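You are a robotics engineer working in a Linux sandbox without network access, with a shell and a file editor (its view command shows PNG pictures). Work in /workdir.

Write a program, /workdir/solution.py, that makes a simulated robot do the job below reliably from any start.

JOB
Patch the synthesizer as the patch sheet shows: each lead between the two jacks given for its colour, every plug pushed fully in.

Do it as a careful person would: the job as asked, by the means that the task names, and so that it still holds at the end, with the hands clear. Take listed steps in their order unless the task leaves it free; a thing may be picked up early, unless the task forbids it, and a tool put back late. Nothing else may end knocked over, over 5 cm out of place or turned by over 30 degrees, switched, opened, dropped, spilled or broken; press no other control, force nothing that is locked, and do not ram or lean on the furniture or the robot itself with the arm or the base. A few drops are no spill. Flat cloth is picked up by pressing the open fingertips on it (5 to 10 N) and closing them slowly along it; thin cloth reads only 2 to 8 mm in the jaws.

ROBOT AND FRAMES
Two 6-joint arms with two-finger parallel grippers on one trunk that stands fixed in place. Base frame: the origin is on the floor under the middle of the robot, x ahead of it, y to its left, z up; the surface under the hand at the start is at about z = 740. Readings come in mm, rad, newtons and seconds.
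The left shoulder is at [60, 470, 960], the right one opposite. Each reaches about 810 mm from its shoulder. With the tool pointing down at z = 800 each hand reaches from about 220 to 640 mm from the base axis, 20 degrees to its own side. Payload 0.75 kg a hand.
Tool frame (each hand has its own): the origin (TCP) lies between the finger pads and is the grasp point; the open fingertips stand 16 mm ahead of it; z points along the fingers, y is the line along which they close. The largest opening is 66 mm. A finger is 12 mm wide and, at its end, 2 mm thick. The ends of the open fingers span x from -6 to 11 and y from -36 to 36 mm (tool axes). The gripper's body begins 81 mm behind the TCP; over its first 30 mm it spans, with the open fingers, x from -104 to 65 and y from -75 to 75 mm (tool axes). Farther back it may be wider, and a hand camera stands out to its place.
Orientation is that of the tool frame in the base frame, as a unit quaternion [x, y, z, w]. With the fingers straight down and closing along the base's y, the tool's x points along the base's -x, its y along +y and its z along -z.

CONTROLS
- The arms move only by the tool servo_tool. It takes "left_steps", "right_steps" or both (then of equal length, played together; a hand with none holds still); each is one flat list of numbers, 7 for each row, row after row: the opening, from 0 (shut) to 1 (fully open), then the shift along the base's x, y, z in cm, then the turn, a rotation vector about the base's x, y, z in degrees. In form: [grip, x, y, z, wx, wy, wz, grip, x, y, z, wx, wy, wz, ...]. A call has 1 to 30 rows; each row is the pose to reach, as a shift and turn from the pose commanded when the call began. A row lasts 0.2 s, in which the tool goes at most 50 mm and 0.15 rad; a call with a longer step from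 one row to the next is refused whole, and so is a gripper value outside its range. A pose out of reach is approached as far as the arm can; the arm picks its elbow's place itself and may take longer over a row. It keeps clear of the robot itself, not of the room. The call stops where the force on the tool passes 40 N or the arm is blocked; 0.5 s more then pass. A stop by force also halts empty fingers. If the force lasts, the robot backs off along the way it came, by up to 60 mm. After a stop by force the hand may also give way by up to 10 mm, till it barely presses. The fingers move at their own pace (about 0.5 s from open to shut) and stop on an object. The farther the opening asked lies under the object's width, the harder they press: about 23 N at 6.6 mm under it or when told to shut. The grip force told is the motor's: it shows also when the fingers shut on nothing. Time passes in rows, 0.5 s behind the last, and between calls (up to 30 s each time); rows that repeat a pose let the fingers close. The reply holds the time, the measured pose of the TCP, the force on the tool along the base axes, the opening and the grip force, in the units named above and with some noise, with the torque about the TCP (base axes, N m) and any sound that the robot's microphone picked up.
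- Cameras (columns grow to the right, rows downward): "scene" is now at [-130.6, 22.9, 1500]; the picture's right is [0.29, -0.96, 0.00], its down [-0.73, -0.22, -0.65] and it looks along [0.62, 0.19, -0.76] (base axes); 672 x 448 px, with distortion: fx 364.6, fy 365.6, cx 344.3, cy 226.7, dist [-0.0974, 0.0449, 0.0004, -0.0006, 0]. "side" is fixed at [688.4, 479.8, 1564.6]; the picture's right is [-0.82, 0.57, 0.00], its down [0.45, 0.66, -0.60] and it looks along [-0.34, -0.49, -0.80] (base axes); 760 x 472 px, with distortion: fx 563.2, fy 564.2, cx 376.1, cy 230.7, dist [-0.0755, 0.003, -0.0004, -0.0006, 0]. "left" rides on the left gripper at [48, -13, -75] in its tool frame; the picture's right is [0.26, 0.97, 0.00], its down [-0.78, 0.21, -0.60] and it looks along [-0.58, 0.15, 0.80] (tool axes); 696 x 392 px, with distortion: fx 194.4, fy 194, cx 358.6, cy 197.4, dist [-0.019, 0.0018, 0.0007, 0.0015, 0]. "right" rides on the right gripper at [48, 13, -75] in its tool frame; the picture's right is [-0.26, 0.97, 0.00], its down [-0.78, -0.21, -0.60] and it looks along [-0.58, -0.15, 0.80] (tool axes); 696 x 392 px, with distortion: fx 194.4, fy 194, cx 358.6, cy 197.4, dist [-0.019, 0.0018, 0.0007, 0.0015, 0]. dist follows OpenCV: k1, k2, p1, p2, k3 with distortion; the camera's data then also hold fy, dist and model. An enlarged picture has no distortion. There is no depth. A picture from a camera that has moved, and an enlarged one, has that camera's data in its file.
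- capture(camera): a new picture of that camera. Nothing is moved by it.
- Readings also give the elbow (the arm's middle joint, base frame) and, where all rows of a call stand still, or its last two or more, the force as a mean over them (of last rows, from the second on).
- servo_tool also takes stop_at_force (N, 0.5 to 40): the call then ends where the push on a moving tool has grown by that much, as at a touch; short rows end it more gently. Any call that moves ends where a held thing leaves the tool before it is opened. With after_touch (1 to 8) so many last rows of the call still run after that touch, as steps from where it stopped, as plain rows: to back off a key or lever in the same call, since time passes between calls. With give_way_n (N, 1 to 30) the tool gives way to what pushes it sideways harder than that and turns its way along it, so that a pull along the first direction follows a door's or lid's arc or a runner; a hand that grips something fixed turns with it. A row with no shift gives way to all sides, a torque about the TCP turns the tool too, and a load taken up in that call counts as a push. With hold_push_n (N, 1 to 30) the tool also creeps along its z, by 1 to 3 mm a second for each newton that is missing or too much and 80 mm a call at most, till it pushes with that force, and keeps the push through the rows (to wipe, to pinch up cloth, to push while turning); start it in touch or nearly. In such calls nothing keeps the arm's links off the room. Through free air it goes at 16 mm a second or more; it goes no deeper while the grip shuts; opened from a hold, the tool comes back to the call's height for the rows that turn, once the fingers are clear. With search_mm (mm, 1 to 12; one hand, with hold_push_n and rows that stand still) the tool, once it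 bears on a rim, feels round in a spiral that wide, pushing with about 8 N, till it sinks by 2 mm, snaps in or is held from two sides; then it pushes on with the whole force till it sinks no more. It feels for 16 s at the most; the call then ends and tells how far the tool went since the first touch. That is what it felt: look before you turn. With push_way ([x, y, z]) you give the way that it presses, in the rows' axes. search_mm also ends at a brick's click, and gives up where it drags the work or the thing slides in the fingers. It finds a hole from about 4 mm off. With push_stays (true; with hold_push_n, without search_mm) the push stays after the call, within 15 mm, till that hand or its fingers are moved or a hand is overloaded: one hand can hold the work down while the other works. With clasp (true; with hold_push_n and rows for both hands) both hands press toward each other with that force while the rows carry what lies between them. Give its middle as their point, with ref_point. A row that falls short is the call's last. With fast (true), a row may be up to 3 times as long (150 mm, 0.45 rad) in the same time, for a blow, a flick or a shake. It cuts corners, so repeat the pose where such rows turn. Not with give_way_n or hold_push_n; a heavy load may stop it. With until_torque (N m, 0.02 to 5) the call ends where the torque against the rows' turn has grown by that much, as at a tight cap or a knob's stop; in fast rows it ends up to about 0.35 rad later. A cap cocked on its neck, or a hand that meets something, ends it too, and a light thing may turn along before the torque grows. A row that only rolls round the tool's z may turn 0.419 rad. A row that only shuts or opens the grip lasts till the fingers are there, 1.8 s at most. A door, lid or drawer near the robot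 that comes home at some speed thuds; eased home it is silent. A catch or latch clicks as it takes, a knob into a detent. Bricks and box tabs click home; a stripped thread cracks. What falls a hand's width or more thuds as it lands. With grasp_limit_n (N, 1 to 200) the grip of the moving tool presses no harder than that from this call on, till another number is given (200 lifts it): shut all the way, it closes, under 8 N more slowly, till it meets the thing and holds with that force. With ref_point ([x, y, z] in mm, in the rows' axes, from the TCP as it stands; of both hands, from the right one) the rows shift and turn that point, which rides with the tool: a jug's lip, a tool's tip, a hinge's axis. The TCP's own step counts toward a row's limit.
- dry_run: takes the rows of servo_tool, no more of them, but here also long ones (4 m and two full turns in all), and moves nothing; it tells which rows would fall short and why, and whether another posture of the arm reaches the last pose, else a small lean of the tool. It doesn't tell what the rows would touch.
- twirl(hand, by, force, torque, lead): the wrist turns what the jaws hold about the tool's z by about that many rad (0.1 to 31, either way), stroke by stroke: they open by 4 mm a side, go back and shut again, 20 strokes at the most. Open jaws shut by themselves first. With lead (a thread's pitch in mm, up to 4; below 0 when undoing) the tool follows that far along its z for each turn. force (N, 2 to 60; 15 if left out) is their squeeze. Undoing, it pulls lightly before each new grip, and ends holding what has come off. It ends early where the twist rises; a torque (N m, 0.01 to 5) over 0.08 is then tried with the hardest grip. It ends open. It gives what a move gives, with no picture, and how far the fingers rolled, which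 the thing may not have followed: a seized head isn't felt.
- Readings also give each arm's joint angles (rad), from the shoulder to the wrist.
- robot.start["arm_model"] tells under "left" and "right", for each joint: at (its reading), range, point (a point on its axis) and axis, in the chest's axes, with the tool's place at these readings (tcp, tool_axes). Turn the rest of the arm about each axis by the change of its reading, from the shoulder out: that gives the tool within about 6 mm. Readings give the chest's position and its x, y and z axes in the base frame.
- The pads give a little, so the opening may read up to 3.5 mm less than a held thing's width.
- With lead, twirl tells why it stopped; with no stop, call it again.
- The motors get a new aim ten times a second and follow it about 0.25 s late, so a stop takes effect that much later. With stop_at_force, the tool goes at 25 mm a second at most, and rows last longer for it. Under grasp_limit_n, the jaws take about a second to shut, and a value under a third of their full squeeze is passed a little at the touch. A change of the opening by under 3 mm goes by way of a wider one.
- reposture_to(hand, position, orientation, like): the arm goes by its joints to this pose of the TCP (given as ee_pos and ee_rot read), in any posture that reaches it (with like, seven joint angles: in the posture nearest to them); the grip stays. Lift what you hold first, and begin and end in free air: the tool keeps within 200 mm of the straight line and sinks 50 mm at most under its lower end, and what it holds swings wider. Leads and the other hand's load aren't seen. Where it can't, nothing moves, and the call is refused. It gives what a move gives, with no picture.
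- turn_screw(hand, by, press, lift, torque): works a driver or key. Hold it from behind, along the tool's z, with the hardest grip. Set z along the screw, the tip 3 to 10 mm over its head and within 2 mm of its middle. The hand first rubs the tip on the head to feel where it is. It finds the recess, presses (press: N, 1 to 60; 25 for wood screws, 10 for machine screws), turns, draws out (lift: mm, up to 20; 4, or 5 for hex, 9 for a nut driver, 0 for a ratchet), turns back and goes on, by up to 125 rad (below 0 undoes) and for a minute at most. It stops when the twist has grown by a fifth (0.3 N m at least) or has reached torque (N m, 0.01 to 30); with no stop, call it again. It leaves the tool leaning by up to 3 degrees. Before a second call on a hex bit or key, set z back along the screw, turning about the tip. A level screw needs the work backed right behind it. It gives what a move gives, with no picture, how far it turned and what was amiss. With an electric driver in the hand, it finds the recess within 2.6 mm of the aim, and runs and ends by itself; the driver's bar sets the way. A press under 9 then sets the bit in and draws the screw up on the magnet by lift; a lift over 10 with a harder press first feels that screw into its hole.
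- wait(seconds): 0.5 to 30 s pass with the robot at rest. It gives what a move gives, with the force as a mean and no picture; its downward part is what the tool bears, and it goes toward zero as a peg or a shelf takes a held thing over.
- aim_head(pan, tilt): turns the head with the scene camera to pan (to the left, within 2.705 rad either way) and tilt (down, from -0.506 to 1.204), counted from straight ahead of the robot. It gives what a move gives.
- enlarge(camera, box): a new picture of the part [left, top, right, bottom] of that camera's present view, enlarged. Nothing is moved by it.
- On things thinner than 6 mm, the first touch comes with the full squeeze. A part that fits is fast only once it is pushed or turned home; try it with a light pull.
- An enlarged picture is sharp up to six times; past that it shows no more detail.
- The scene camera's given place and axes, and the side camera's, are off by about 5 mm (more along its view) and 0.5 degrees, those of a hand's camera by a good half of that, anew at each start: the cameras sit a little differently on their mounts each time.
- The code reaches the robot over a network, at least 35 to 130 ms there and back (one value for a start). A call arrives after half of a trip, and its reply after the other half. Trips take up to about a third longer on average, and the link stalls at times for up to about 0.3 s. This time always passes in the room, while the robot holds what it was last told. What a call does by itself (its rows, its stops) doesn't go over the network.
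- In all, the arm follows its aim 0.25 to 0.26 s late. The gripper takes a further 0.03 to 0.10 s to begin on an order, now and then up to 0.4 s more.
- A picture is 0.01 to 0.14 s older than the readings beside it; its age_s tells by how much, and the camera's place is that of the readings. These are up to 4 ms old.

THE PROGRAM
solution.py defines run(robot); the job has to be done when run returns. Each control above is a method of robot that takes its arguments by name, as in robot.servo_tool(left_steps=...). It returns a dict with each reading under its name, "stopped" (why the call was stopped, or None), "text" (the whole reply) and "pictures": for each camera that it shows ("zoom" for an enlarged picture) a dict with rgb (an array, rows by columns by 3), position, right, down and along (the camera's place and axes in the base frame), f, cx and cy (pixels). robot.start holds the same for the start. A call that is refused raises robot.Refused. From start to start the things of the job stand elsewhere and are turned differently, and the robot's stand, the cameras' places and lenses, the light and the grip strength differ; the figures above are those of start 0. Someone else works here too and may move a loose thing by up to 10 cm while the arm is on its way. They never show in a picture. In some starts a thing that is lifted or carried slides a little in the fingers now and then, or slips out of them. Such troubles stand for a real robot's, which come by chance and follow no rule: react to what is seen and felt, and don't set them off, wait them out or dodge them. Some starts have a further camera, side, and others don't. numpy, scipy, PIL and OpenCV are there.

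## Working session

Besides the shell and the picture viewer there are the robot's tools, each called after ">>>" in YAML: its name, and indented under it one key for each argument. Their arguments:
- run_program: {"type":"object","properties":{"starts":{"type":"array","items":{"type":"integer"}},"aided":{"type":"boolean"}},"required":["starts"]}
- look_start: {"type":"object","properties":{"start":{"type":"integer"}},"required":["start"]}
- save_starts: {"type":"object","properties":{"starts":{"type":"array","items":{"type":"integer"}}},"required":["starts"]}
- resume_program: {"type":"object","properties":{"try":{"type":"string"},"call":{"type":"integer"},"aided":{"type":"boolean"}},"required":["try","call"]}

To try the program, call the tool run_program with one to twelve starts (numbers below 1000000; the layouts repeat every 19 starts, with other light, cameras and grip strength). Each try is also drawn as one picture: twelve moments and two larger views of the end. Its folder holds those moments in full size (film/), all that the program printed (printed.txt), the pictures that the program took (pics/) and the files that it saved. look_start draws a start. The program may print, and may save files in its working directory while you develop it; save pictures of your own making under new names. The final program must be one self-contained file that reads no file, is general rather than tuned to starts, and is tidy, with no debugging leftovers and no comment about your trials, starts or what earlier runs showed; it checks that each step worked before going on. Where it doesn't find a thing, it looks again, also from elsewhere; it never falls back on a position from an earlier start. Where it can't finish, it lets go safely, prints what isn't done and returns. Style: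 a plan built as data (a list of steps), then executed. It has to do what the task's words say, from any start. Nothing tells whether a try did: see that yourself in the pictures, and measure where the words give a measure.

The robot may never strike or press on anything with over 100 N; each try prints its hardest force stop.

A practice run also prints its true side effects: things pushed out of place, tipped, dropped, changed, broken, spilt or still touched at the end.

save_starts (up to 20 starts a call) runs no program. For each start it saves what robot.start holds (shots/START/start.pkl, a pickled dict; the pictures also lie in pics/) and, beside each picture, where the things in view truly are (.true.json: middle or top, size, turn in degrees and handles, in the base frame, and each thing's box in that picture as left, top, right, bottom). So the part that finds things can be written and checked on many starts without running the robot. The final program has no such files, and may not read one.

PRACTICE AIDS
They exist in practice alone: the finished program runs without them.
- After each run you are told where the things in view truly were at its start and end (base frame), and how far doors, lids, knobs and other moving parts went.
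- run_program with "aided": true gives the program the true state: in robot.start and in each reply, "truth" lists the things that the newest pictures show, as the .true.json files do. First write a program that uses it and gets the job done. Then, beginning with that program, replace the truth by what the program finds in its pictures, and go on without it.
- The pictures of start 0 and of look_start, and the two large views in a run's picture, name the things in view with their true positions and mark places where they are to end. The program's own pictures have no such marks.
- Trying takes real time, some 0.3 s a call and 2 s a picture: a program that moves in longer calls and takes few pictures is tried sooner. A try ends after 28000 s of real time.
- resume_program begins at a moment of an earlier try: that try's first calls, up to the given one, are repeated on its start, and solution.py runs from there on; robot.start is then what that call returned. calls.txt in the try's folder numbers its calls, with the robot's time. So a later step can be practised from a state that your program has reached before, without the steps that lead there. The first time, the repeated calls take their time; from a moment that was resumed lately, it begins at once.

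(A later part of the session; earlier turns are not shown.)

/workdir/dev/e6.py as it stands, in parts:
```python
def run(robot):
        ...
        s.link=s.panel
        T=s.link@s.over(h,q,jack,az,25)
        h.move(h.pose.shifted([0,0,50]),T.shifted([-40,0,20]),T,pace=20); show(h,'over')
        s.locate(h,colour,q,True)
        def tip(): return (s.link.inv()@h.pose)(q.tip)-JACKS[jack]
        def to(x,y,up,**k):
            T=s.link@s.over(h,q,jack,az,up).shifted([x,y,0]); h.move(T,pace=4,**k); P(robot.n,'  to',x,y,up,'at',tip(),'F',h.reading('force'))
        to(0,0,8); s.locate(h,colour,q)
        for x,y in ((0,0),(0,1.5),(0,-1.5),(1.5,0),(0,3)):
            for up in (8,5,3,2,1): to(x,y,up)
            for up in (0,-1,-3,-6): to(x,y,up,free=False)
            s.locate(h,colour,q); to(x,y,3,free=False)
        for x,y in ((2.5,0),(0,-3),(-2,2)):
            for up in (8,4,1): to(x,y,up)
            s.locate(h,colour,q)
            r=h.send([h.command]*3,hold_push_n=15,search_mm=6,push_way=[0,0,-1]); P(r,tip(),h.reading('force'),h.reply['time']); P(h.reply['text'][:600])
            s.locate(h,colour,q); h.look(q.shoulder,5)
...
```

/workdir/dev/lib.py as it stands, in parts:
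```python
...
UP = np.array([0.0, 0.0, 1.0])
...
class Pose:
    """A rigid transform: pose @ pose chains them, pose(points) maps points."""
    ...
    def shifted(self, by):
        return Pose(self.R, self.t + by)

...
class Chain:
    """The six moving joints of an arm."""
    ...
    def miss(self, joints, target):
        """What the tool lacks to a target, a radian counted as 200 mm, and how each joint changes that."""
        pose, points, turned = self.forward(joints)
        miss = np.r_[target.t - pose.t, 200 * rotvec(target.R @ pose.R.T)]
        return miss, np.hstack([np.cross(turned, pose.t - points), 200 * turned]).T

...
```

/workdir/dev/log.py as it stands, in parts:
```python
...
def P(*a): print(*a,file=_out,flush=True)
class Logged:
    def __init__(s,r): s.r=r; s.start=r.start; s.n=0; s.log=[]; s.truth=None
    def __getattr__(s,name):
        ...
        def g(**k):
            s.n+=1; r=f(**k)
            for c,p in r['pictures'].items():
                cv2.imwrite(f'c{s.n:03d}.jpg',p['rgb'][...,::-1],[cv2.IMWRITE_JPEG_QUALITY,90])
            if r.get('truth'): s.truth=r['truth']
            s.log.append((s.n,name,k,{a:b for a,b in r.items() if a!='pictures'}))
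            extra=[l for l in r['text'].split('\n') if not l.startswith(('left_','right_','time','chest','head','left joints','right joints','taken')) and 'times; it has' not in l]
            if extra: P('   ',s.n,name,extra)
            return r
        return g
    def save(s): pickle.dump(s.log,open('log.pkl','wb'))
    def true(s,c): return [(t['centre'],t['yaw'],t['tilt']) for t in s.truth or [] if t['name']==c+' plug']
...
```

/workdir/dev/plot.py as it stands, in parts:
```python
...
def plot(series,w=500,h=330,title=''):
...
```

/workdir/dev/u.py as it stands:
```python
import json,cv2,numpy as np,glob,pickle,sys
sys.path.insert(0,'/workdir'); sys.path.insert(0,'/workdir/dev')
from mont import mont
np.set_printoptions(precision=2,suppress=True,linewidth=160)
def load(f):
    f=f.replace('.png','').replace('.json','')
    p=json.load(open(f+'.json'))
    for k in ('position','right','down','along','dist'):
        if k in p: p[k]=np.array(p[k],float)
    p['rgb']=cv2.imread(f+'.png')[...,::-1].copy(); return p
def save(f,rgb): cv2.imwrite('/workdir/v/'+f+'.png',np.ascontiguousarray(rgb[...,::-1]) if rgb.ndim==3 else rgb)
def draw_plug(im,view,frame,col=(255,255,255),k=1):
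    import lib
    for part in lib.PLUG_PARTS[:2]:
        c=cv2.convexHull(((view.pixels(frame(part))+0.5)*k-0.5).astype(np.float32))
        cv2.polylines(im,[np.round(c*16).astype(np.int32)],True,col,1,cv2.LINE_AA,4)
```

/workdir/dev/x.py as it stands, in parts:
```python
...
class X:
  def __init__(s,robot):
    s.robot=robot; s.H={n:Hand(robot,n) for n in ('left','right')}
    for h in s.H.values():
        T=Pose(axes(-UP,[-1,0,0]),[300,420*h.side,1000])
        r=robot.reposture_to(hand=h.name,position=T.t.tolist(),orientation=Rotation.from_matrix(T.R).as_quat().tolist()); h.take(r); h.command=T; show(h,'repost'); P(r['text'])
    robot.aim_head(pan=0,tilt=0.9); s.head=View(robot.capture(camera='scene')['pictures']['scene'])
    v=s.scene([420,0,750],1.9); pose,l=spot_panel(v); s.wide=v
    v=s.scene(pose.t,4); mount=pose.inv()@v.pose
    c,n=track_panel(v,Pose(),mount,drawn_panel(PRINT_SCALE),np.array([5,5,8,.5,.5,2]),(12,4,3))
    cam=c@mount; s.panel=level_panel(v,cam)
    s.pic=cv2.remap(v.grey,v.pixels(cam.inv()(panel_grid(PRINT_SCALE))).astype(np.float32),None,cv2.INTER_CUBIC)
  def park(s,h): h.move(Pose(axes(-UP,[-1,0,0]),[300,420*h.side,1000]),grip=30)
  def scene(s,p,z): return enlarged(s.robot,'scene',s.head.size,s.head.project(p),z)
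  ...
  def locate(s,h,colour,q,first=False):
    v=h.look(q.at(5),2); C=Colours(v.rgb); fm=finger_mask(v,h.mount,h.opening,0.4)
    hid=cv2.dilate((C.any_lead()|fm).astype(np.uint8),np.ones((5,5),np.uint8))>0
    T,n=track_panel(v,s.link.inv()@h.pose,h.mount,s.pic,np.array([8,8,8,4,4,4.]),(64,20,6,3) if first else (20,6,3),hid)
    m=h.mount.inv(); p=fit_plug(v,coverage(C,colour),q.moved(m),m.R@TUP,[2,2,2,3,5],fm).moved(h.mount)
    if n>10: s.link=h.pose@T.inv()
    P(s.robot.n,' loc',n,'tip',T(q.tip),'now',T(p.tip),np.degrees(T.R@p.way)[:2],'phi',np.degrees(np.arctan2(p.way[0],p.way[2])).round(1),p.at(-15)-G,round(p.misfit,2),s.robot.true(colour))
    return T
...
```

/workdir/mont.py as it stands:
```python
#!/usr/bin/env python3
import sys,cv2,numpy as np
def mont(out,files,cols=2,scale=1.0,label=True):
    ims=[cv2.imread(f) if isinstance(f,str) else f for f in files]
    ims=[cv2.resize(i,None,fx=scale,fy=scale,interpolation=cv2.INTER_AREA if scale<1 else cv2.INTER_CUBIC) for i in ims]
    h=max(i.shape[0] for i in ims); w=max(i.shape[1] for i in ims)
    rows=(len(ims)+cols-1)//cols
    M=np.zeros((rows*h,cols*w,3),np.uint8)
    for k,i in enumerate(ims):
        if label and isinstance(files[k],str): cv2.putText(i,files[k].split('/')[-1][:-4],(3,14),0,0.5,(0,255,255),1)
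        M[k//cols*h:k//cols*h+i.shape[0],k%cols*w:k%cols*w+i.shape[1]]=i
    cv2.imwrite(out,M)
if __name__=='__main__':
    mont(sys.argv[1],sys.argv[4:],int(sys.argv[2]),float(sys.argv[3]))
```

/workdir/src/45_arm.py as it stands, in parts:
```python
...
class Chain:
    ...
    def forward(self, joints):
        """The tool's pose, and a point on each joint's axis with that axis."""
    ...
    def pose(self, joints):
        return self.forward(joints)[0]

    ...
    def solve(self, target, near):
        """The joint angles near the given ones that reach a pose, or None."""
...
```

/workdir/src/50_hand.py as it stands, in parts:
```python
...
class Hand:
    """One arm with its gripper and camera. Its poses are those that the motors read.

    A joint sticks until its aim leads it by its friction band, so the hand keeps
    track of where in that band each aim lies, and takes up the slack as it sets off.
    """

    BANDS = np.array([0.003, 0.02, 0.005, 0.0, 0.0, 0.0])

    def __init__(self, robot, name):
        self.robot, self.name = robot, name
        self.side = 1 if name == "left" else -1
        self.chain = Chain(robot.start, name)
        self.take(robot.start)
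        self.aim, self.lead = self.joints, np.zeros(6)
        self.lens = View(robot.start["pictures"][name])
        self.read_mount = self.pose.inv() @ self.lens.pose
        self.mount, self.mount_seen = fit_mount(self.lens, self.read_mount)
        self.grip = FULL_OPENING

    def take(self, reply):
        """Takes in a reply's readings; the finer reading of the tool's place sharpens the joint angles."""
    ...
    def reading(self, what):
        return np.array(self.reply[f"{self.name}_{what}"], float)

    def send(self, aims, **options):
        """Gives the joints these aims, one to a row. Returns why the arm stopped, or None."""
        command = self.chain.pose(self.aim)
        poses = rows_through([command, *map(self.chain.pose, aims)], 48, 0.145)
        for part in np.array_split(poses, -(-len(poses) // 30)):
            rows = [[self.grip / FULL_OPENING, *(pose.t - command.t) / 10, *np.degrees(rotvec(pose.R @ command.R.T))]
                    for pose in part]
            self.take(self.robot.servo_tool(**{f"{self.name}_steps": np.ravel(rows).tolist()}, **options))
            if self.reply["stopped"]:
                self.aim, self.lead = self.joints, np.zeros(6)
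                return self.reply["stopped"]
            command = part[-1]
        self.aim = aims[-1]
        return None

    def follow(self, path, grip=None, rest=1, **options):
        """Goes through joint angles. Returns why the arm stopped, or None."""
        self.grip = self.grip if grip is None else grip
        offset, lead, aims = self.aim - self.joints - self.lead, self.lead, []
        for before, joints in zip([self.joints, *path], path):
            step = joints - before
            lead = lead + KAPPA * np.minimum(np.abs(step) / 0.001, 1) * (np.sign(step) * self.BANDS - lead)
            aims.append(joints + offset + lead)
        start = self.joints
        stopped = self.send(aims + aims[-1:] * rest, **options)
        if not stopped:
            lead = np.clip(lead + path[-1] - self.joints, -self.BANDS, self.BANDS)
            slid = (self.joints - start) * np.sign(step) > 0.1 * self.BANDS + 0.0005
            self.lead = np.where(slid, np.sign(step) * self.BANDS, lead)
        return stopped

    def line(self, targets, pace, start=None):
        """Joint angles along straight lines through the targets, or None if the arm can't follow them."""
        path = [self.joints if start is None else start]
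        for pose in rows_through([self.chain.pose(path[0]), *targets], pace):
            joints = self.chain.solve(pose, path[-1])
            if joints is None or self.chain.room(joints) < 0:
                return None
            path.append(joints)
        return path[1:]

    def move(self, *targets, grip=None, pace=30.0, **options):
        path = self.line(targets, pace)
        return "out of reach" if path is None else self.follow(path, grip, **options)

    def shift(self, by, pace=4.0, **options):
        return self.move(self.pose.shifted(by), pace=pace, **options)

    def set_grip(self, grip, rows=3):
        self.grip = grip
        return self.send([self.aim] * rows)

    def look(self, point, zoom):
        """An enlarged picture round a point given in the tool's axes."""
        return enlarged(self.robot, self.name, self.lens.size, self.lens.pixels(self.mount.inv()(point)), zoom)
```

View /workdir/v/a.png

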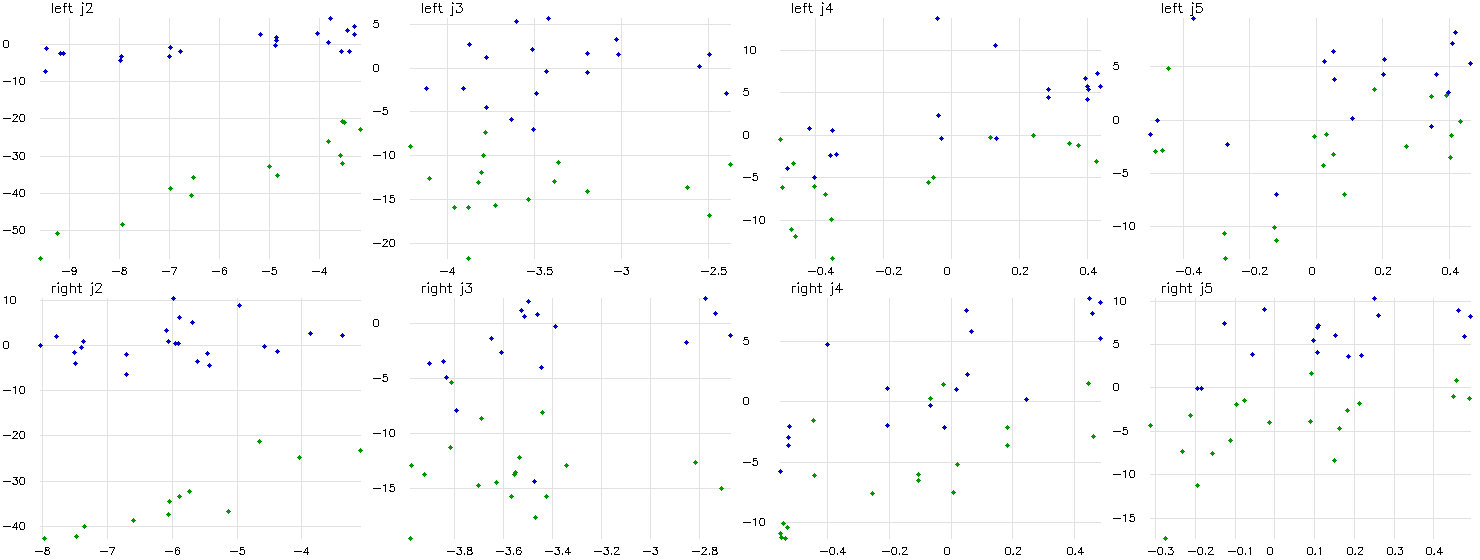

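```bash
cd /workdir; cat >> src/45_arm.py <<'E'

    def friction(self, joints):
        """How far each joint sags under its aim, and the band round that within which it sticks (rad)."""
        tool, points, turned = self.forward(joints)
        masses = np.array([0.2 * points[1] + 0.8 * points[2], (points[2] + points[4]) / 2, tool([0, 0, -110])])
        levers = np.cross(turned[:, None], masses - points[:, None])[..., 2]
        load = 0.008 * (levers * (np.arange(6)[:, None] < [2, 3, 6])).sum(1)
        return SAG * load, BAND + BAND_GROWTH * np.abs(load)
E
cat >> src/00_head.py <<'E'

# The arm's joints: sag and growth of the friction band (rad for each N m of load), and the band itself (rad).
SAG = np.array([0, 2.9, 2.0, 9.0, 4.0, 0]) / 1000
BAND = np.array([2.4, 8.0, 6.0, 2.0, 2.5, 2.0]) / 1000
BAND_GROWTH = np.array([0, 1.6, 0, 0, 0, 0]) / 1000
E
python3 - <<'E'
s=open('src/50_hand.py').read()
a=s.index('    def follow'); b=s.index('    def line')
s=s[:a]+'''    def follow(self, path, grip=None, free=True, **options):
        """Goes through joint angles. Returns why the arm stopped, or None."""
        self.grip = self.grip if grip is None else grip
        start, aims = self.joints, []
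        for before, joints in zip([start, *path], path):
            step = joints - before
            self.slack = self.slack + 0.8 * np.minimum(np.abs(step) / 0.002, 1) ** 2 * (np.sign(step) - self.slack)
            self.offset = self.offset * np.exp(-np.abs(step).max())
            sag, band = self.chain.friction(joints)
            aims.append(joints + sag + band * self.slack + self.offset)
        stopped = self.send(aims + aims[-1:], **options)
        if free and not stopped:
            lead = self.aim - self.joints - sag
            slid = (self.joints - start) * np.sign(step) > 0.1 * band + 0.0005
            self.slack = np.where(slid, np.sign(step), np.clip((lead - self.offset) / band, -1, 1))
            self.offset = np.clip(self.offset + 0.6 * (lead - band * self.slack - self.offset), -0.012, 0.012)
        return stopped

    def lean(self, by):
        """Shifts the aim alone, leaving each joint's slack as it is."""
        return self.send([self.chain.solve(self.chain.pose(self.aim).shifted(by), self.aim)] * 2)

    def reposture(self, pose):
        quaternion = Rotation.from_matrix(pose.R).as_quat()
        self.take(self.robot.reposture_to(hand=self.name, position=pose.t.tolist(), orientation=quaternion.tolist()))
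        self.aim = self.chain.solve(pose, self.joints)

'''+s[b:]
s=s.replace("self.aim, self.lead = self.joints, np.zeros(6)\n        self.lens","self.aim, self.slack, self.offset = self.joints, np.zeros(6), np.zeros(6)\n        self.lens")
s=s.replace("self.aim, self.lead = self.joints, np.zeros(6)","self.aim = self.joints")
s=s.replace("    BANDS = np.array([0.003, 0.02, 0.005, 0.0, 0.0, 0.0])\n\n","")
s=s.replace("        self.aim = aims[-1]\n","        self.aim = aims[-1]\n        self.robot.aims.append((self.robot.n, self.name, self.aim, self.joints, self.reading('force'), self.reading('ft_torque'))) #DEV\n")
open('src/50_hand.py','w').write(s)
s=open('dev/log.py').read()
s=s.replace("s.truth=None","s.truth=None; s.aims=[]").replace("def save(s): pickle.dump(s.log,open('log.pkl','wb'))","def save(s): pickle.dump(s.log,open('log.pkl','wb')); pickle.dump(s.aims,open('aims.pkl','wb'))")
open('dev/log.py','w').write(s)
s=open('dev/x.py').read()
a=s.index("        r=robot.reposture_to"); b=s.index("    robot.aim_head")
s=s[:a]+"        h.reposture(T)\n"+s[b:]
open('dev/x.py','w').write(s)
s=open('dev/e6.py').read()
s=s[:s.index("        for x,y in ((0,0)")]+'''        def st(tag): P(robot.n,' ',tag,tip(),'F',h.reading('force'),'M',h.reading('ft_torque'),'cmd',h.chain.pose(h.aim).t-h.pose.t)
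        for trial in range(3):
            for up in (8,5,3,1.5,0.5):
                h.shift(s.link.R@(up*UP-tip())); st(f'up {up}')
            for i in range(10):
                if tip()[2]<-2: break
                h.lean(s.link.R@(-0.7*tip()*[1,1,0]-(1.5 if i<3 else 0.3)*UP)); st('feel')
            s.locate(h,colour,q)
            for i in range(12):
                h.lean(s.link.R@(-1.0*tip()*[1,1,0]-3.5*UP)); st('push')
                if h.reading('force')[2]>20: break
            s.locate(h,colour,q); h.look(q.shoulder,5)
            if trial==2: break
            for i in range(30):
                h.lean(s.link.R@(-1.0*tip()*[1,1,0]+5*UP)); st('pull')
                if tip()[2]>10: break
            s.locate(h,colour,q)
        h.move(h.pose,free=False); st('relax'); h.set_grip(20); st('open'); s.locate(h,colour,q)
        h.move(h.pose@Pose(None,[0,0,-40]),pace=10); h.look(G,2); h.move(h.pose.shifted([-60,0,80])); s.park(h)
        s.wide=s.scene([420,0,750],1.9); P(s.robot.true(colour)); s.scene(s.panel.t,3.5); robot.enlarge(camera='side',box=[250,230,550,420])
    finally: robot.save()
'''
open('dev/e6.py','w').write(s)
E
./build.sh dev/log.py dev/x.py dev/e6.py
```

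```text
(no output)
```

>>> run_program:
  starts: [0]
  aided: true

```text
start 0: the program ran to its end; ended at 144 s after 146 calls; force stops 1, the hardest at 43 N; side effects: none; picture: runs/015_start0/film.png
truly, at the start (base frame, mm): red patch lead middle [397.0, 198.0, 742.0]; red plug middle [401.0, 282.0, 745.0], turned -1.0 degrees; red plug middle [445.0, 281.0, 745.0], turned -1.0 degrees; blue patch lead middle [336.0, 240.0, 742.0]; blue plug middle [303.0, 328.0, 745.0], turned 7.0 degrees; blue plug middle [347.0, 333.0, 745.0], turned 7.0 degrees; yellow patch lead middle [279.0, 49.0, 742.0]; yellow plug middle [309.0, -40.0, 745.0], turned -175.0 degrees; yellow plug middle [265.0, -44.0, 745.0], turned -175.0 degrees; green patch lead middle [546.0, -183.0, 742.0]; green plug middle [482.0, -253.0, 745.0], turned 124.0 degrees; green plug middle [458.0, -216.0, 745.0], turned 124.0 degrees; purple patch lead middle [361.0, -114.0, 742.0]; purple plug middle [369.0, -208.0, 745.0], turned 172.0 degrees; purple plug middle [326.0, -201.0, 745.0], turned 172.0 degrees; lfo knob middle [542.0, 141.0, 799.0], turned to 135.0 degrees (shut 0.0, open 270.0)
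truly, at the end (base frame, mm): red patch lead middle [396.0, 198.0, 742.0]; red plug middle [401.0, 282.0, 746.0], turned -1.0 degrees; red plug middle [445.0, 281.0, 746.0], turned -1.0 degrees; blue patch lead middle [472.0, 178.0, 796.0]; blue plug middle [411.0, 142.0, 759.0], turned 107.0 degrees; blue plug middle [388.0, 173.0, 756.0], turned 124.0 degrees; yellow patch lead middle [279.0, 49.0, 742.0]; yellow plug middle [309.0, -40.0, 745.0], turned -175.0 degrees; yellow plug middle [265.0, -44.0, 745.0], turned -175.0 degrees; green patch lead middle [546.0, -183.0, 742.0]; green plug middle [482.0, -253.0, 745.0], turned 124.0 degrees; green plug middle [458.0, -216.0, 745.0], turned 124.0 degrees; purple patch lead middle [361.0, -114.0, 742.0]; purple plug middle [369.0, -208.0, 745.0], turned 172.0 degrees; purple plug middle [326.0, -201.0, 745.0], turned 172.0 degrees; brown mailer middle [330.0, -450.0, 741.0], turned -90.0 degrees
truly, parts that move: lfo knob turns from 0 (shut) to 270 (open) degrees: 135 at the start, 135 to 135 on the way, 135 at the end
```

```bash
cd /workdir; d=$(ls -d runs/* | tail -1); sed -n '/lifted/,$p' $d/out.txt | cut -c1-250
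```

```text
20 lifted t 19.7 [294.13 314.59 801.01] F [ 1.2  0.  -2.3] g 9.5 22.6
21  plug in tool [-6.87  2.3  12.57] phi 55.7 y -0.2 misfit 0.33 [-3.92  0.42] [([298.0, 326.0, 795.0], 9.0, 89), ([349.0, 334.0, 746.0], 7.0, 90)]
0.8688395695518827 [-1.79  0.23 -0.69]
    23 servo_tool ['stops so far: 1, the hardest at 43 N']
23 over t 25.2 [447.54 128.68 854.15] F [-2.   2.5  0.7] g 9.5 23.1
24  loc 75 tip [-69.31 -35.45  32.2 ] now [-68.85 -32.59  31.8 ] [-0.41 -0.73] phi 57.0 [-3.63  0.53  2.76] 0.39 [([461.0, 121.0, 849.0], 76.0, 4), ([390.0, 197.0, 757.0], 18.0, 49)]
    25 servo_tool ['stops so far: 1, the hardest at 43 N']
25   to 0 0 8 at [ 2.31 -1.01  7.28] F [-0.6 -0.9  1.8]
26  loc 83 tip [-80.97 -35.31   6.91] now [-80.98 -32.59   6.46] [-0.96 -2.1 ] phi 57.7 [-3.66  0.71  2.86] 0.36 [([461.0, 133.0, 824.0], 77.0, 3), ([390.0, 197.0, 757.0], 18.0, 49)]
    27 servo_tool ['stops so far: 1, the hardest at 43 N']
27   up 8 [ 0.28 -0.62  5.65] F [ 1.4 -1.9 -2.7] M [ 0.01 -0.06  0.04] cmd [ 2.77  0.31 16.82]
    28 servo_tool ['stops so far: 1, the hardest at 43 N']
28   up 5 [ 0.61 -0.47  5.85] F [ 0.8 -0.4  0.3] M [ 0.02 -0.03  0.01] cmd [1.2  3.05 2.02]
    29 servo_tool ['stops so far: 1, the hardest at 43 N']
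29   up 3 [0.12 0.54 2.55] F [ 0.  -0.6  1. ] M [0.01 0.   0.02] cmd [0.36 3.46 0.63]
    30 servo_tool ['stops so far: 1, the hardest at 43 N']
30   up 1.5 [-0.    0.41  1.19] F [0.7 0.3 1.4] M [ 0.    0.07 -0.07] cmd [-0.33  3.45  0.41]
    31 servo_tool ['stops so far: 1, the hardest at 43 N']
31   up 0.5 [-1.11 -0.06  0.5 ] F [1.3 0.5 0.7] M [ 0.02  0.07 -0.09] cmd [-0.43  2.15  0.17]
    32 servo_tool ['stops so far: 1, the hardest at 43 N']
32   feel [-1.58 -0.19 -1.31] F [0.2 0.4 1.5] M [ 0.    0.12 -0.03] cmd [-0.15  1.03  0.47]
    33 servo_tool ['stops so far: 1, the hardest at 43 N']
33   feel [-1.57 -0.17 -1.55] F [-0.4  0.   2.3] M [-0.02  0.07 -0.05] cmd [ 0.02 -0.03 -0.8 ]
    34 servo_tool ['stops so far: 1, the hardest at 43 N']
34   feel [-0.93 -1.18 -3.37] F [-0.9  1.2  3.4] M [-0.07  0.02 -0.02] cmd [ 1.15 -0.38 -0.52]
35  loc 69 tip [-84.57 -35.49  -3.31] now [-83.5  -30.61  -3.93] [0.42 0.29] phi 55.1 [-4.13  0.68  3.8 ] 0.32 [([461.0, 137.0, 814.0], 76.0, 4), ([390.0, 197.0, 757.0], 18.0, 49)]
    36 servo_tool ['stops so far: 1, the hardest at 43 N']
36   push [-0.45 -0.7  -7.01] F [-2.4  3.6  3.1] M [ 0.01  0.1  -0.04] cmd [ 1.84 -0.6  -0.36]
    37 servo_tool ['stops so far: 1, the hardest at 43 N']
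37   push [ 0.28  0.79 -8.6 ] F [-3.7  5.   7.3] M [0.06 0.1  0.01] cmd [ 1.09 -0.38 -2.24]
    38 servo_tool ['stops so far: 1, the hardest at 43 N']
38   push [ 0.55  2.17 -9.11] F [-5.2  5.9 11.3] M [ 0.1   0.09 -0.01] cmd [-0.92 -0.16 -5.09]
    39 servo_tool ['stops so far: 1, the hardest at 43 N']
39   push [ 0.88  3.14 -9.25] F [-5.2  5.   9.9] M [ 0.14  0.11 -0.01] cmd [-3.92  0.35 -8.29]
    40 servo_tool ['stops so far: 1, the hardest at 43 N']
40   push [ 0.83  3.09 -9.34] F [-0.8  2.9  9.6] M [ 0.03 -0.04 -0.02] cmd [ -6.97   0.86 -11.57]
    41 servo_tool ['stops so far: 1, the hardest at 43 N']
41   push [ 0.65  3.22 -9.43] F [ 2.8  1.  11. ] M [ 0.07 -0.11  0.03] cmd [ -9.93   1.12 -14.79]
    42 servo_tool ['stops so far: 1, the hardest at 43 N']
42   push [ -0.44   0.58 -13.8 ] F [ 7.  -0.6  8.5] M [-0.02 -0.15 -0.04] cmd [-10.53   0.65 -13.93]
    43 servo_tool ['heard: snap', 'stops so far: 1, the hardest at 43 N']
43   push [ -0.49   0.98 -15.27] F [ 4.9  0.3 12.4] M [-0.01 -0.04 -0.02] cmd [-11.37   0.09 -15.9 ]
    44 servo_tool ['stops so far: 1, the hardest at 43 N']
44   push [ -0.44   1.01 -15.42] F [ 2.1  4.3 15.3] M [ 0.1  -0.03  0.02] cmd [-12.27  -0.45 -19.18]
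    45 servo_tool ['stops so far: 1, the hardest at 43 N']
45   push [ -0.19   1.35 -15.53] F [ 0.3  6.7 18.4] M [0.13 0.01 0.04] cmd [-13.49  -0.81 -22.48]
    46 servo_tool ['stops so far: 1, the hardest at 43 N']
46   push [ -0.14   1.98 -15.94] F [ 0.5  7.2 20.7] M [0.16 0.   0.04] cmd [-15.29  -1.19 -25.43]
47  loc 45 tip [-83.24 -33.13 -15.15] now [-80.31  -1.64  -4.33] [ 4.23 35.94] phi 19.8 [-13.34   2.05   9.88] 0.4 [([462.0, 136.0, 803.0], 75.0, 2), ([390.0, 197.0, 757.0], 18.0, 49)]
    49 servo_tool ['stops so far: 1, the hardest at 43 N']
49   pull [  0.65   0.76 -15.03] F [ 6.5  2.7 18.6] M [ 0.11 -0.23  0.06] cmd [-15.97  -0.51 -20.53]
    50 servo_tool ['stops so far: 1, the hardest at 43 N']
50   pull [  0.5   -0.14 -15.1 ] F [14.6 -4.2  9.3] M [ 0.01 -0.42  0.  ] cmd [-15.86   0.12 -15.51]
    51 servo_tool ['stops so far: 1, the hardest at 43 N']
51   pull [  0.03  -1.28 -14.68] F [17.5 -6.4  5. ] M [-0.06 -0.38 -0.01] cmd [-14.72   0.41 -11.05]
    52 servo_tool ['stops so far: 1, the hardest at 43 N']
52   pull [ -0.26  -2.55 -14.53] F [18.8 -8.   0.6] M [-0.03 -0.28  0.03] cmd [-12.35   0.43  -6.36]
    53 servo_tool ['stops so far: 1, the hardest at 43 N']
53   pull [ -1.01  -3.93 -14.6 ] F [17.8 -8.4 -1.8] M [-0.11 -0.25 -0.01] cmd [-8.6  -0.02 -1.51]
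    54 servo_tool ['stops so far: 1, the hardest at 43 N']
54   pull [ -1.22  -4.74 -14.56] F [15.1 -8.3 -2. ] M [-0.11 -0.18 -0.08] cmd [-4.08 -0.75  3.21]
    55 servo_tool ['stops so far: 1, the hardest at 43 N']
55   pull [ -1.02  -4.73 -14.33] F [ 6.7 -4.3 -1. ] M [-0.13 -0.09 -0.01] cmd [ 0.4  -1.23  7.75]
    56 servo_tool ['stops so far: 1, the hardest at 43 N']
56   pull [ -0.75  -4.63 -14.28] F [ 0.3 -0.7  0.3] M [ 0.   -0.05 -0.02] cmd [ 4.85 -1.46 12.49]
    57 servo_tool ['stops so far: 1, the hardest at 43 N']
57   pull [ -0.12  -3.46 -14.14] F [-3.6  1.2 -0.4] M [ 0.03 -0.02  0.03] cmd [ 8.03 -1.18 17.17]
    58 servo_tool ['stops so far: 1, the hardest at 43 N']
58   pull [  0.54  -2.69 -13.92] F [-6.1  0.9 -2.3] M [0.05 0.06 0.05] cmd [10.43 -0.34 21.81]
    59 servo_tool ['stops so far: 1, the hardest at 43 N']
59   pull [  0.53  -2.71 -13.74] F [-4.7 -0.8 -5.2] M [-0.03  0.03  0.04] cmd [12.99  0.47 26.52]
    60 servo_tool ['stops so far: 1, the hardest at 43 N']
60   pull [  0.48  -2.92 -13.55] F [-2.7 -4.3 -8.8] M [-0.11 -0.01  0.01] cmd [15.69  1.26 31.19]
    61 servo_tool ['stops so far: 1, the hardest at 43 N']
61   pull [  0.71  -2.76 -13.5 ] F [-7.3 -2.7 -9.6] M [-0.07  0.1   0.02] cmd [18.13  2.2  36.01]
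    62 servo_tool ['stops so far: 1, the hardest at 43 N']
62   pull [  0.55  -2.32 -13.1 ] F [ -9.8  -5.2 -10.1] M [-0.15  0.17  0.02] cmd [20.28  2.99 40.51]
    63 servo_tool ['stops so far: 1, the hardest at 43 N']
63   pull [-0.38 -0.06 -9.76] F [ -7.5  -5.4 -12. ] M [-0.2   0.11 -0.07] cmd [20.26  2.59 42.14]
    64 servo_tool ['heard: pop', 'stops so far: 1, the hardest at 43 N']
64   pull [-3.57 15.71 16.31] F [ 0.1  1.1 -2.1] M [-0.02  0.04 -0.05] cmd [ 5.73 -2.4  21.71]
65  loc 80 tip [-89.32 -18.96  14.55] now [-88.27 -14.71  15.04] [-2.23 -5.14] phi 58.7 [-5.81  0.68  4.08] 0.39 [([481.0, 142.0, 833.0], 74.0, 7), ([389.0, 191.0, 759.0], 45.0, 50)]
    66 servo_tool ['stops so far: 1, the hardest at 43 N']
66   up 8 [-1.19  0.96  9.71] F [ 1.3 -0.6  0.9] M [-0.09  0.08 -0.06] cmd [-1.64  0.6  -1.35]
    67 servo_tool ['stops so far: 1, the hardest at 43 N']
67   up 5 [-1.01 -1.43  4.34] F [-0.8  1.3  1.5] M [ 0.02  0.05 -0.07] cmd [ 0.95 -0.77  1.2 ]
    68 servo_tool ['stops so far: 1, the hardest at 43 N']
68   up 3 [ 1.18 -0.48  3.09] F [-1.3  1.8  1.9] M [-0.04  0.1  -0.04] cmd [ 2.78 -0.39  2.48]
    69 servo_tool ['stops so far: 1, the hardest at 43 N']
69   up 1.5 [ 0.79 -0.42  1.14] F [0.2 1.1 0.8] M [-0.06  0.01 -0.01] cmd [ 1.17  3.09 -0.05]
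    70 servo_tool ['stops so far: 1, the hardest at 43 N']
70   up 0.5 [ 0.77 -0.39  0.47] F [0.6 0.6 1.5] M [-0.04  0.09 -0.06] cmd [ 1.23  3.86 -0.43]
    71 servo_tool ['stops so far: 1, the hardest at 43 N']
71   feel [ 0.99  0.02 -0.25] F [ 0.6 -0.9  0.7] M [-0.03  0.05 -0.03] cmd [ 1.09  4.46 -1.2 ]
    72 servo_tool ['stops so far: 1, the hardest at 43 N']
72   feel [ 0.3   0.55 -1.92] F [-0.1 -0.3  1.4] M [-0.06  0.09 -0.05] cmd [ 0.55  4.44 -1.02]
    73 servo_tool ['stops so far: 1, the hardest at 43 N']
73   feel [-0.66  0.84 -3.33] F [-0.2 -0.2  2.1] M [-0.05  0.09 -0.01] cmd [-0.03  3.7  -1.09]
74  loc 68 tip [-83.56 -33.51  -2.65] now [-82.27 -24.83  -2.15] [-1.84  2.22] phi 51.8 [-6.39  0.94  4.75] 0.37 [([467.0, 136.0, 816.0], 74.0, 7), ([389.0, 192.0, 759.0], 37.0, 50)]
    75 servo_tool ['stops so far: 1, the hardest at 43 N']
75   push [-0.07  0.48 -3.23] F [ 1.7 -0.3  2.7] M [-0.06  0.07 -0.03] cmd [-0.48  3.49 -3.97]
    76 servo_tool ['stops so far: 1, the hardest at 43 N']
76   push [-0.21  0.98 -4.88] F [ 2.6 -0.5  3.3] M [-0.1  -0.04 -0.04] cmd [-1.35  3.2  -5.77]
    77 servo_tool ['stops so far: 1, the hardest at 43 N']
77   push [-0.4   0.83 -8.31] F [ 2.8 -1.5  3.2] M [-0.11 -0.05 -0.03] cmd [-2.12  2.78 -5.81]
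    78 servo_tool ['stops so far: 1, the hardest at 43 N']
78   push [-0.45  0.94 -8.74] F [-0.9  1.5  7.3] M [-0.02  0.01 -0.06] cmd [-2.98  2.3  -8.82]
    79 servo_tool ['stops so far: 1, the hardest at 43 N']
79   push [ -0.24   1.24 -10.28] F [-3.4  4.  10.1] M [0.07 0.06 0.01] cmd [ -4.13   1.95 -10.74]
    80 servo_tool ['stops so far: 1, the hardest at 43 N']
80   push [  0.06   1.31 -10.99] F [-4.3  5.3 13.7] M [0.1  0.1  0.03] cmd [ -5.28   1.88 -13.43]
    81 servo_tool ['stops so far: 1, the hardest at 43 N']
81   push [  0.04   1.85 -11.65] F [-3.7  5.6 16.5] M [ 0.12  0.   -0.02] cmd [ -6.97   1.72 -16.17]
    82 servo_tool ['stops so far: 1, the hardest at 43 N']
82   push [  0.19   2.17 -11.91] F [-2.9  5.4 16.9] M [0.12 0.02 0.04] cmd [ -9.01   1.66 -19.3 ]
    83 servo_tool ['heard: snap', 'stops so far: 1, the hardest at 43 N']
83   push [ -0.65   1.84 -15.94] F [ 1.8  3.9 15.1] M [ 0.02 -0.16  0.01] cmd [-10.71   0.9  -18.69]
    84 servo_tool ['stops so far: 1, the hardest at 43 N']
84   push [ -0.49   1.86 -16.21] F [-2.9  7.  19.1] M [ 0.1  -0.13  0.02] cmd [-12.45   0.19 -21.83]
    85 servo_tool ['stops so far: 1, the hardest at 43 N']
85   push [ -0.49   2.1  -16.37] F [-3.1  9.5 21.7] M [ 0.12 -0.11  0.03] cmd [-14.39  -0.45 -25.07]
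86  loc 49 tip [-83.7  -32.75 -15.59] now [-79.66  -2.81  -7.36] [ 2.89 29.62] phi 25.7 [-13.91   1.68  10.47] 0.37 [([466.0, 137.0, 803.0], 73.0, 4), ([389.0, 192.0, 759.0], 37.0, 50)]
    88 servo_tool ['stops so far: 1, the hardest at 43 N']
88   pull [  0.25   0.87 -15.69] F [ 2.   5.8 18.4] M [ 0.07 -0.25  0.01] cmd [-15.14  -0.18 -19.95]
    89 servo_tool ['stops so far: 1, the hardest at 43 N']
89   pull [ -0.2   -0.31 -16.17] F [ 7.5 -0.2 13.1] M [-0.03 -0.38  0.06] cmd [-14.82  -0.16 -14.51]
    90 servo_tool ['stops so far: 1, the hardest at 43 N']
90   pull [ -0.59  -1.79 -16.27] F [12.1 -3.1  6.6] M [-0.04 -0.32  0.07] cmd [-13.18  -0.54  -9.55]
    91 servo_tool ['stops so far: 1, the hardest at 43 N']
91   pull [ -1.19  -3.36 -15.97] F [14.2 -5.   3.2] M [-0.06 -0.29  0.01] cmd [-10.02  -1.23  -5.04]
    92 servo_tool ['stops so far: 1, the hardest at 43 N']
92   pull [ -1.43  -3.9  -15.88] F [11.6 -1.8  3.1] M [-0.07 -0.25  0.01] cmd [-6.21 -2.14 -0.3 ]
    93 servo_tool ['stops so far: 1, the hardest at 43 N']
93   pull [ -1.29  -3.99 -15.75] F [ 6.  -1.8  2.7] M [-0.02 -0.15  0.06] cmd [-2.4  -2.97  4.38]
    94 servo_tool ['stops so far: 1, the hardest at 43 N']
94   pull [ -1.14  -4.13 -15.76] F [2.8 1.7 2.2] M [ 0.01 -0.05  0.02] cmd [ 1.52 -3.65  9.2 ]
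    95 servo_tool ['stops so far: 1, the hardest at 43 N']
95   pull [ -0.27  -3.36 -15.73] F [-4.3  2.9  2.5] M [0.08 0.   0.09] cmd [ 4.67 -3.58 14.02]
    96 servo_tool ['stops so far: 1, the hardest at 43 N']
96   pull [ -0.11  -3.32 -15.64] F [-4.6  2.2  1.1] M [0.02 0.01 0.04] cmd [ 7.79 -3.37 18.78]
    97 servo_tool ['stops so far: 1, the hardest at 43 N']
97   pull [  0.07  -2.93 -15.33] F [-7.7  3.2 -0.5] M [0.02 0.   0.03] cmd [10.44 -3.   23.33]
    98 servo_tool ['stops so far: 1, the hardest at 43 N']
98   pull [  0.23  -2.85 -15.12] F [-8.7  3.4 -2.2] M [0.02 0.09 0.04] cmd [13.13 -2.54 28.01]
    99 servo_tool ['stops so far: 1, the hardest at 43 N']
99   pull [  0.26  -2.99 -14.86] F [-7.7  1.4 -5.6] M [-0.07  0.09  0.05] cmd [15.91 -2.04 32.62]
    100 servo_tool ['stops so far: 1, the hardest at 43 N']
100   pull [  0.31  -2.83 -14.69] F [-12.6   3.9  -5.3] M [0.   0.1  0.05] cmd [18.51 -1.39 37.33]
    101 servo_tool ['stops so far: 1, the hardest at 43 N']
101   pull [ -0.48  -0.74 -14.01] F [ -7.8  -0.8 -11.4] M [-0.12  0.14  0.02] cmd [19.12 -1.77 41.59]
    102 servo_tool ['stops so far: 1, the hardest at 43 N']
102   pull [ -0.52  -0.41 -13.52] F [ -7.2  -2.3 -13.1] M [-0.11  0.11 -0.03] cmd [19.45 -2.07 46.07]
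    103 servo_tool ['stops so far: 1, the hardest at 43 N']
103   pull [ -0.85   0.19 -12.84] F [ -3.9  -3.5 -15.3] M [-0.17  0.09 -0.04] cmd [19.22 -2.72 50.37]
    104 servo_tool ['stops so far: 1, the hardest at 43 N']
104   pull [ -0.97   0.11 -12.37] F [ -2.6  -4.9 -17.9] M [-0.15  0.05 -0.01] cmd [19.06 -3.6  54.86]
    105 servo_tool ['stops so far: 1, the hardest at 43 N']
105   pull [ -1.04   0.08 -12.17] F [ -2.1  -6.2 -17.5] M [-0.14  0.05  0.01] cmd [19.01 -4.43 59.65]
    106 servo_tool ['stops so far: 1, the hardest at 43 N']
106   pull [ -0.83   0.   -11.45] F [ -1.9  -5.4 -18. ] M [-0.17  0.18 -0.06] cmd [18.9  -5.06 63.9 ]
    107 servo_tool ['stops so far: 1, the hardest at 43 N']
107   pull [ -0.69  -0.14 -10.91] F [ -1.7  -5.  -18.9] M [-0.24  0.15 -0.1 ] cmd [18.95 -5.55 68.33]
    108 servo_tool ['stops so far: 1, the hardest at 43 N']
108   pull [ -0.72  -0.21 -10.09] F [ -1.2  -5.2 -18.8] M [-0.25  0.19 -0.12] cmd [19.1  -6.11 72.5 ]
    109 servo_tool ['stops so far: 2, the hardest at 43 N', 'stopped in row 2 (left hand): the arm was blocked; the commanded pose is now the measured one']
109   pull [-0.52 -0.04 -9.77] F [-3.   0.3 -0.9] M [-0.01  0.06  0.12] cmd [0. 0. 0.]
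    110 servo_tool ['stops so far: 2, the hardest at 43 N']
110   pull [-0.68 -0.46 -9.7 ] F [ 1.6 -3.3  1.3] M [-0.15 -0.14 -0.01] cmd [ 0.59 -0.46  4.92]
    111 servo_tool ['stops so far: 2, the hardest at 43 N']
111   pull [-0.95 -2.01 -9.17] F [ 4.2 -3.3 -2.5] M [-0.17 -0.04 -0.09] cmd [ 2.47 -1.07  9.33]
    112 servo_tool ['stops so far: 2, the hardest at 43 N']
112   pull [-0.85 -2.48 -9.06] F [ 2.6 -0.9 -6.3] M [-0.15 -0.03 -0.05] cmd [ 4.77 -1.69 14.13]
    113 servo_tool ['stops so far: 2, the hardest at 43 N']
113   pull [-0.79 -2.53 -8.69] F [ 2.5 -2.1 -8.4] M [-0.15 -0.01 -0.03] cmd [ 7.2  -2.1  18.69]
    114 servo_tool ['stops so far: 2, the hardest at 43 N']
114   pull [-0.64 -2.41 -8.18] F [-0.2  1.  -9.1] M [-0.16  0.12 -0.1 ] cmd [ 9.42 -2.44 23.1 ]
    115 servo_tool ['stops so far: 2, the hardest at 43 N']
115   pull [-0.04 -1.93 -6.85] F [-4.3  1.8 -8.8] M [-0.12  0.23 -0.1 ] cmd [11.26 -2.17 26.74]
    116 servo_tool ['stops so far: 2, the hardest at 43 N']
116   pull [-0.   -1.72 -6.05] F [-5.1 -0.1 -8.9] M [-0.17  0.18 -0.07] cmd [12.86 -1.92 30.9 ]
    117 servo_tool ['heard: pop', 'stops so far: 2, the hardest at 43 N']
117   pull [ 0.35  8.39 13.65] F [-0.4  0.4 -2.1] M [-0.06  0.   -0.06] cmd [ 5.05 -2.43 16.44]
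118  loc 95 tip [-87.15 -28.66  10.96] now [-85.68 -19.56  10.68] [-8.16 -5.3 ] phi 51.2 [-6.96  1.28  4.41] 0.47 [([479.0, 138.0, 829.0], 67.0, 8), ([392.0, 181.0, 757.0], 60.0, 48)]
    119 servo_tool ['stops so far: 2, the hardest at 43 N']
119   up 8 [-1.66  4.02 10.7 ] F [ 0.8 -1.1  0. ] M [-0.03  0.03 -0.05] cmd [-3.    0.44 -2.19]
    120 servo_tool ['stops so far: 2, the hardest at 43 N']
120   up 5 [0.52 1.12 9.91] F [ 1.3 -0.5  0.5] M [-0.07  0.04 -0.02] cmd [-2.37  1.46 -5.94]
    121 servo_tool ['stops so far: 2, the hardest at 43 N']
121   up 3 [1.32 1.43 8.24] F [-0.2  0.   0.9] M [ 0.03 -0.01  0.11] cmd [-3.66  1.5  -9.25]
    122 servo_tool ['stops so far: 2, the hardest at 43 N']
122   up 1.5 [0.05 0.04 3.41] F [-0.1 -0.3  0. ] M [0.04 0.   0.09] cmd [-3.13  0.99 -8.49]
    123 servo_tool ['stops so far: 2, the hardest at 43 N']
123   up 0.5 [-0.34 -0.84  0.94] F [-0.7  1.2  0.6] M [-0.04  0.02 -0.07] cmd [-2.04  0.39 -6.94]
    124 servo_tool ['stops so far: 2, the hardest at 43 N']
124   feel [-0.74 -1.15 -1.53] F [-0.6  0.9  1.7] M [-0.01  0.01  0.02] cmd [-1.12 -0.02 -5.96]
    125 servo_tool ['stops so far: 2, the hardest at 43 N']
125   feel [-0.66 -1.06 -2.44] F [-3.   2.2  2.2] M [-0.02  0.03  0.  ] cmd [-0.39 -0.45 -6.56]
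126  loc 80 tip [-83.58 -35.12  -1.99] now [-80.73 -24.85  -1.98] [-6.59 -0.34] phi 47.5 [-6.9   0.78  3.95] 0.48 [([473.0, 134.0, 817.0], 66.0, 8), ([392.0, 181.0, 757.0], 60.0, 48)]
    127 servo_tool ['stops so far: 2, the hardest at 43 N']
127   push [ 1.04  0.26 -2.51] F [-3.9  3.6  8.1] M [0.09 0.01 0.06] cmd [-0.49  0.56 -9.51]
    128 servo_tool ['stops so far: 2, the hardest at 43 N']
128   push [ 1.57  1.46 -2.92] F [-3.6  3.9 10.3] M [0.18 0.01 0.11] cmd [ -1.85   2.   -12.58]
    129 servo_tool ['stops so far: 2, the hardest at 43 N']
129   push [ 2.02  3.24 -3.41] F [-2.7  1.2  9. ] M [0.17 0.01 0.06] cmd [ -5.01   3.58 -15.57]
    130 servo_tool ['stops so far: 2, the hardest at 43 N']
130   push [ 1.86  3.53 -3.72] F [-0.2  0.4 13.2] M [ 0.08 -0.07  0.02] cmd [ -8.23   5.14 -18.67]
    131 servo_tool ['stops so far: 2, the hardest at 43 N']
131   push [ 1.16  2.64 -4.05] F [ 5.6 -5.  12.9] M [ 0.   -0.21 -0.03] cmd [-10.7    5.94 -21.8 ]
    132 servo_tool ['stops so far: 2, the hardest at 43 N']
132   push [ 0.75  2.2  -4.36] F [ 7.  -4.  14.3] M [-0.09 -0.17 -0.06] cmd [-12.83   6.43 -24.95]
    133 servo_tool ['stops so far: 2, the hardest at 43 N']
133   push [ 0.93  1.35 -4.27] F [ 6.8 -2.2 15.4] M [-0.03 -0.23 -0.04] cmd [-14.11   7.17 -28.5 ]
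    134 servo_tool ['stops so far: 2, the hardest at 43 N']
134   push [ 0.71  1.35 -4.54] F [ 4.7 -1.3 20.1] M [-0.04 -0.18 -0.04] cmd [-15.28   7.66 -31.67]
135  loc 72 tip [-82.24 -32.78  -3.62] now [-77.93 -16.53  -1.9 ] [-2.89 14.64] phi 35.5 [-7.19  0.26  3.91] 0.42 [([473.0, 134.0, 816.0], 65.0, 10), ([392.0, 181.0, 757.0], 60.0, 48)]
    137 servo_tool ['stops so far: 2, the hardest at 43 N']
137   relax [ 1.49  1.44 -3.38] F [-1.   1.1  6.5] M [ 0.12 -0.02  0.13] cmd [-2.13  0.11 -5.82]
    138 servo_tool ['stops so far: 2, the hardest at 43 N']
138   open [ 2.    1.79 -2.88] F [0.6 0.2 0. ] M [0.01 0.04 0.02] cmd [-2.39  0.54 -6.3 ]
139  loc 68 tip [-81.7 -32.   -3.1] now [-76.81 -51.81  -2.81] [  0.76 -39.1 ] phi 92.5 [ 4.49 -1.72  2.8 ] 0.42 [([446.0, 133.0, 804.0], 111.0, 30), ([389.0, 178.0, 757.0], 91.0, 49)]
    140 servo_tool ['stops so far: 2, the hardest at 43 N']
    142 servo_tool ['stops so far: 2, the hardest at 43 N']
    143 servo_tool ['stops so far: 2, the hardest at 43 N']
[([411.0, 142.0, 759.0], 107.0, 41), ([388.0, 173.0, 756.0], 124.0, 53)]
```

```bash
cd /workdir; sed -i "s/'right joints','taken')/'right joints','taken','stops so far')/" dev/log.py; d=$(ls -d runs/* | tail -1); sed -n '1,/lifted/p' $d/out.txt | grep -v "\['stops so far[^,]*,[^,]*\]" | cut -c1-200; cd $d; python3 ../../mont.py ../../v/a.png 2 1 c047.jpg c048.jpg c144.jpg c146.jpg; cd ../..; cat > dev/t7.py <<'E'
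from u import *
from lib import *
from plot import plot
st=pickle.load(open('shots/0/start.pkl','rb')); ch=Chain(st,'left')
A=[a for a in pickle.load(open('runs/015_start0/aims.pkl','rb')) if 34<=a[0]<=108]
L=np.array([a[2]-a[3]-ch.friction(a[3])[0] for a in A])*1000
T=np.array([ch.miss(a[3],ch.pose(a[3]))[1].T@np.r_[-a[4]/1000,-a[5]/200] for a in A])
print([np.polyfit(L[:,j],T[:,j],1)[0].round(4)*1000 for j in range(6)])
mont('v/b.png',[plot([(L[:,j],T[:,j])],title=f'j{j+1}',w=400,h=260) for j in range(6)],3)
E
python3 dev/t7.py
```

```text
7 hover t 10.2 [298.09 311.55 792.8 ] F [-0.5 -1.1  1.9] g 35.6 0.0
[297.79 326.65 735.  ] [-0.12  0.99 -0.08] 0.35022229513729164
9 low t 12.0 [299.3  315.87 757.25] F [-1.2  2.   2. ] g 26.0 0.0
10  plug in tool [-5.77  0.33  8.55] phi 52.4 y -0.3 misfit 0.21 [25.52  0.1 ] [([303.0, 328.0, 745.0], 7.0, 90), ([347.0, 333.0, 745.0], 7.0, 90)]
[298.04 327.58 737.63] [-0.13  0.99 -0.04]
11 down t 13.1 [299.63 315.93 759.78] F [ 1.2 -2.1 -3.2] g 26.0 0.1
  miss [ 0.09 -0.21 -1.17]
12  plug in tool [-7.25 -0.29 10.6 ] phi 52.7 y -0.2 misfit 0.2 [-15.14   0.12] [([303.0, 328.0, 745.0], 7.0, 90), ([347.0, 333.0, 745.0], 7.0, 90)]
[297.82 327.57 737.67] [-0.13  0.99 -0.04]
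13 down t 14.7 [298.66 316.6  751.87] F [ 1.2 -0.8  1.5] g 26.0 0.1
  miss [-0.68  0.47  0.9 ]
14  plug in tool [-3.83  1.55  5.92] phi 54.3 y -0.4 misfit 0.23 [-14.62   0.53] [([303.0, 328.0, 745.0], 7.0, 90), ([347.0, 333.0, 745.0], 7.0, 90)]
[298.56 328.47 735.6 ] [-0.14  0.99 -0.01]
15 down t 16.2 [299.4  316.79 751.49] F [-6.3  2.5 25.6] g 27.2 2.1
  miss [-0.83 -0.26  7.68]
16  plug in tool [-3.68  1.    5.67] phi 54.2 y -0.5 misfit 0.23 [-13.89   0.56] [([303.0, 328.0, 745.0], 7.0, 90), ([347.0, 333.0, 745.0], 7.0, 90)]
[298.82 328.57 735.51] [-0.14  0.99 -0.02]
    18 servo_tool ['stops so far: 1, the hardest at 43 N', 'stopped in row 1 (left hand): the force on the tool passed its limit at 43 N (the readings are from after the stop); the commanded pose is n
18 closed t 17.3 [294.39 316.06 751.51] F [1.5 0.  2.3] g 15.9 0.0
19  plug in tool [-4.03 -1.27  5.55] phi 54.3 y -1.1 misfit 0.26 [5.83 0.06] [([296.0, 327.0, 745.0], 8.0, 90), ([347.0, 333.0, 746.0], 7.0, 90)]
20 lifted t 19.7 [294.13 314.59 801.01] F [ 1.2  0.  -2.3] g 9.5 22.6
[np.float64(136.6), np.float64(116.1), np.float64(268.0), np.float64(37.400000000000006), np.float64(154.5), np.float64(4.2)]
```

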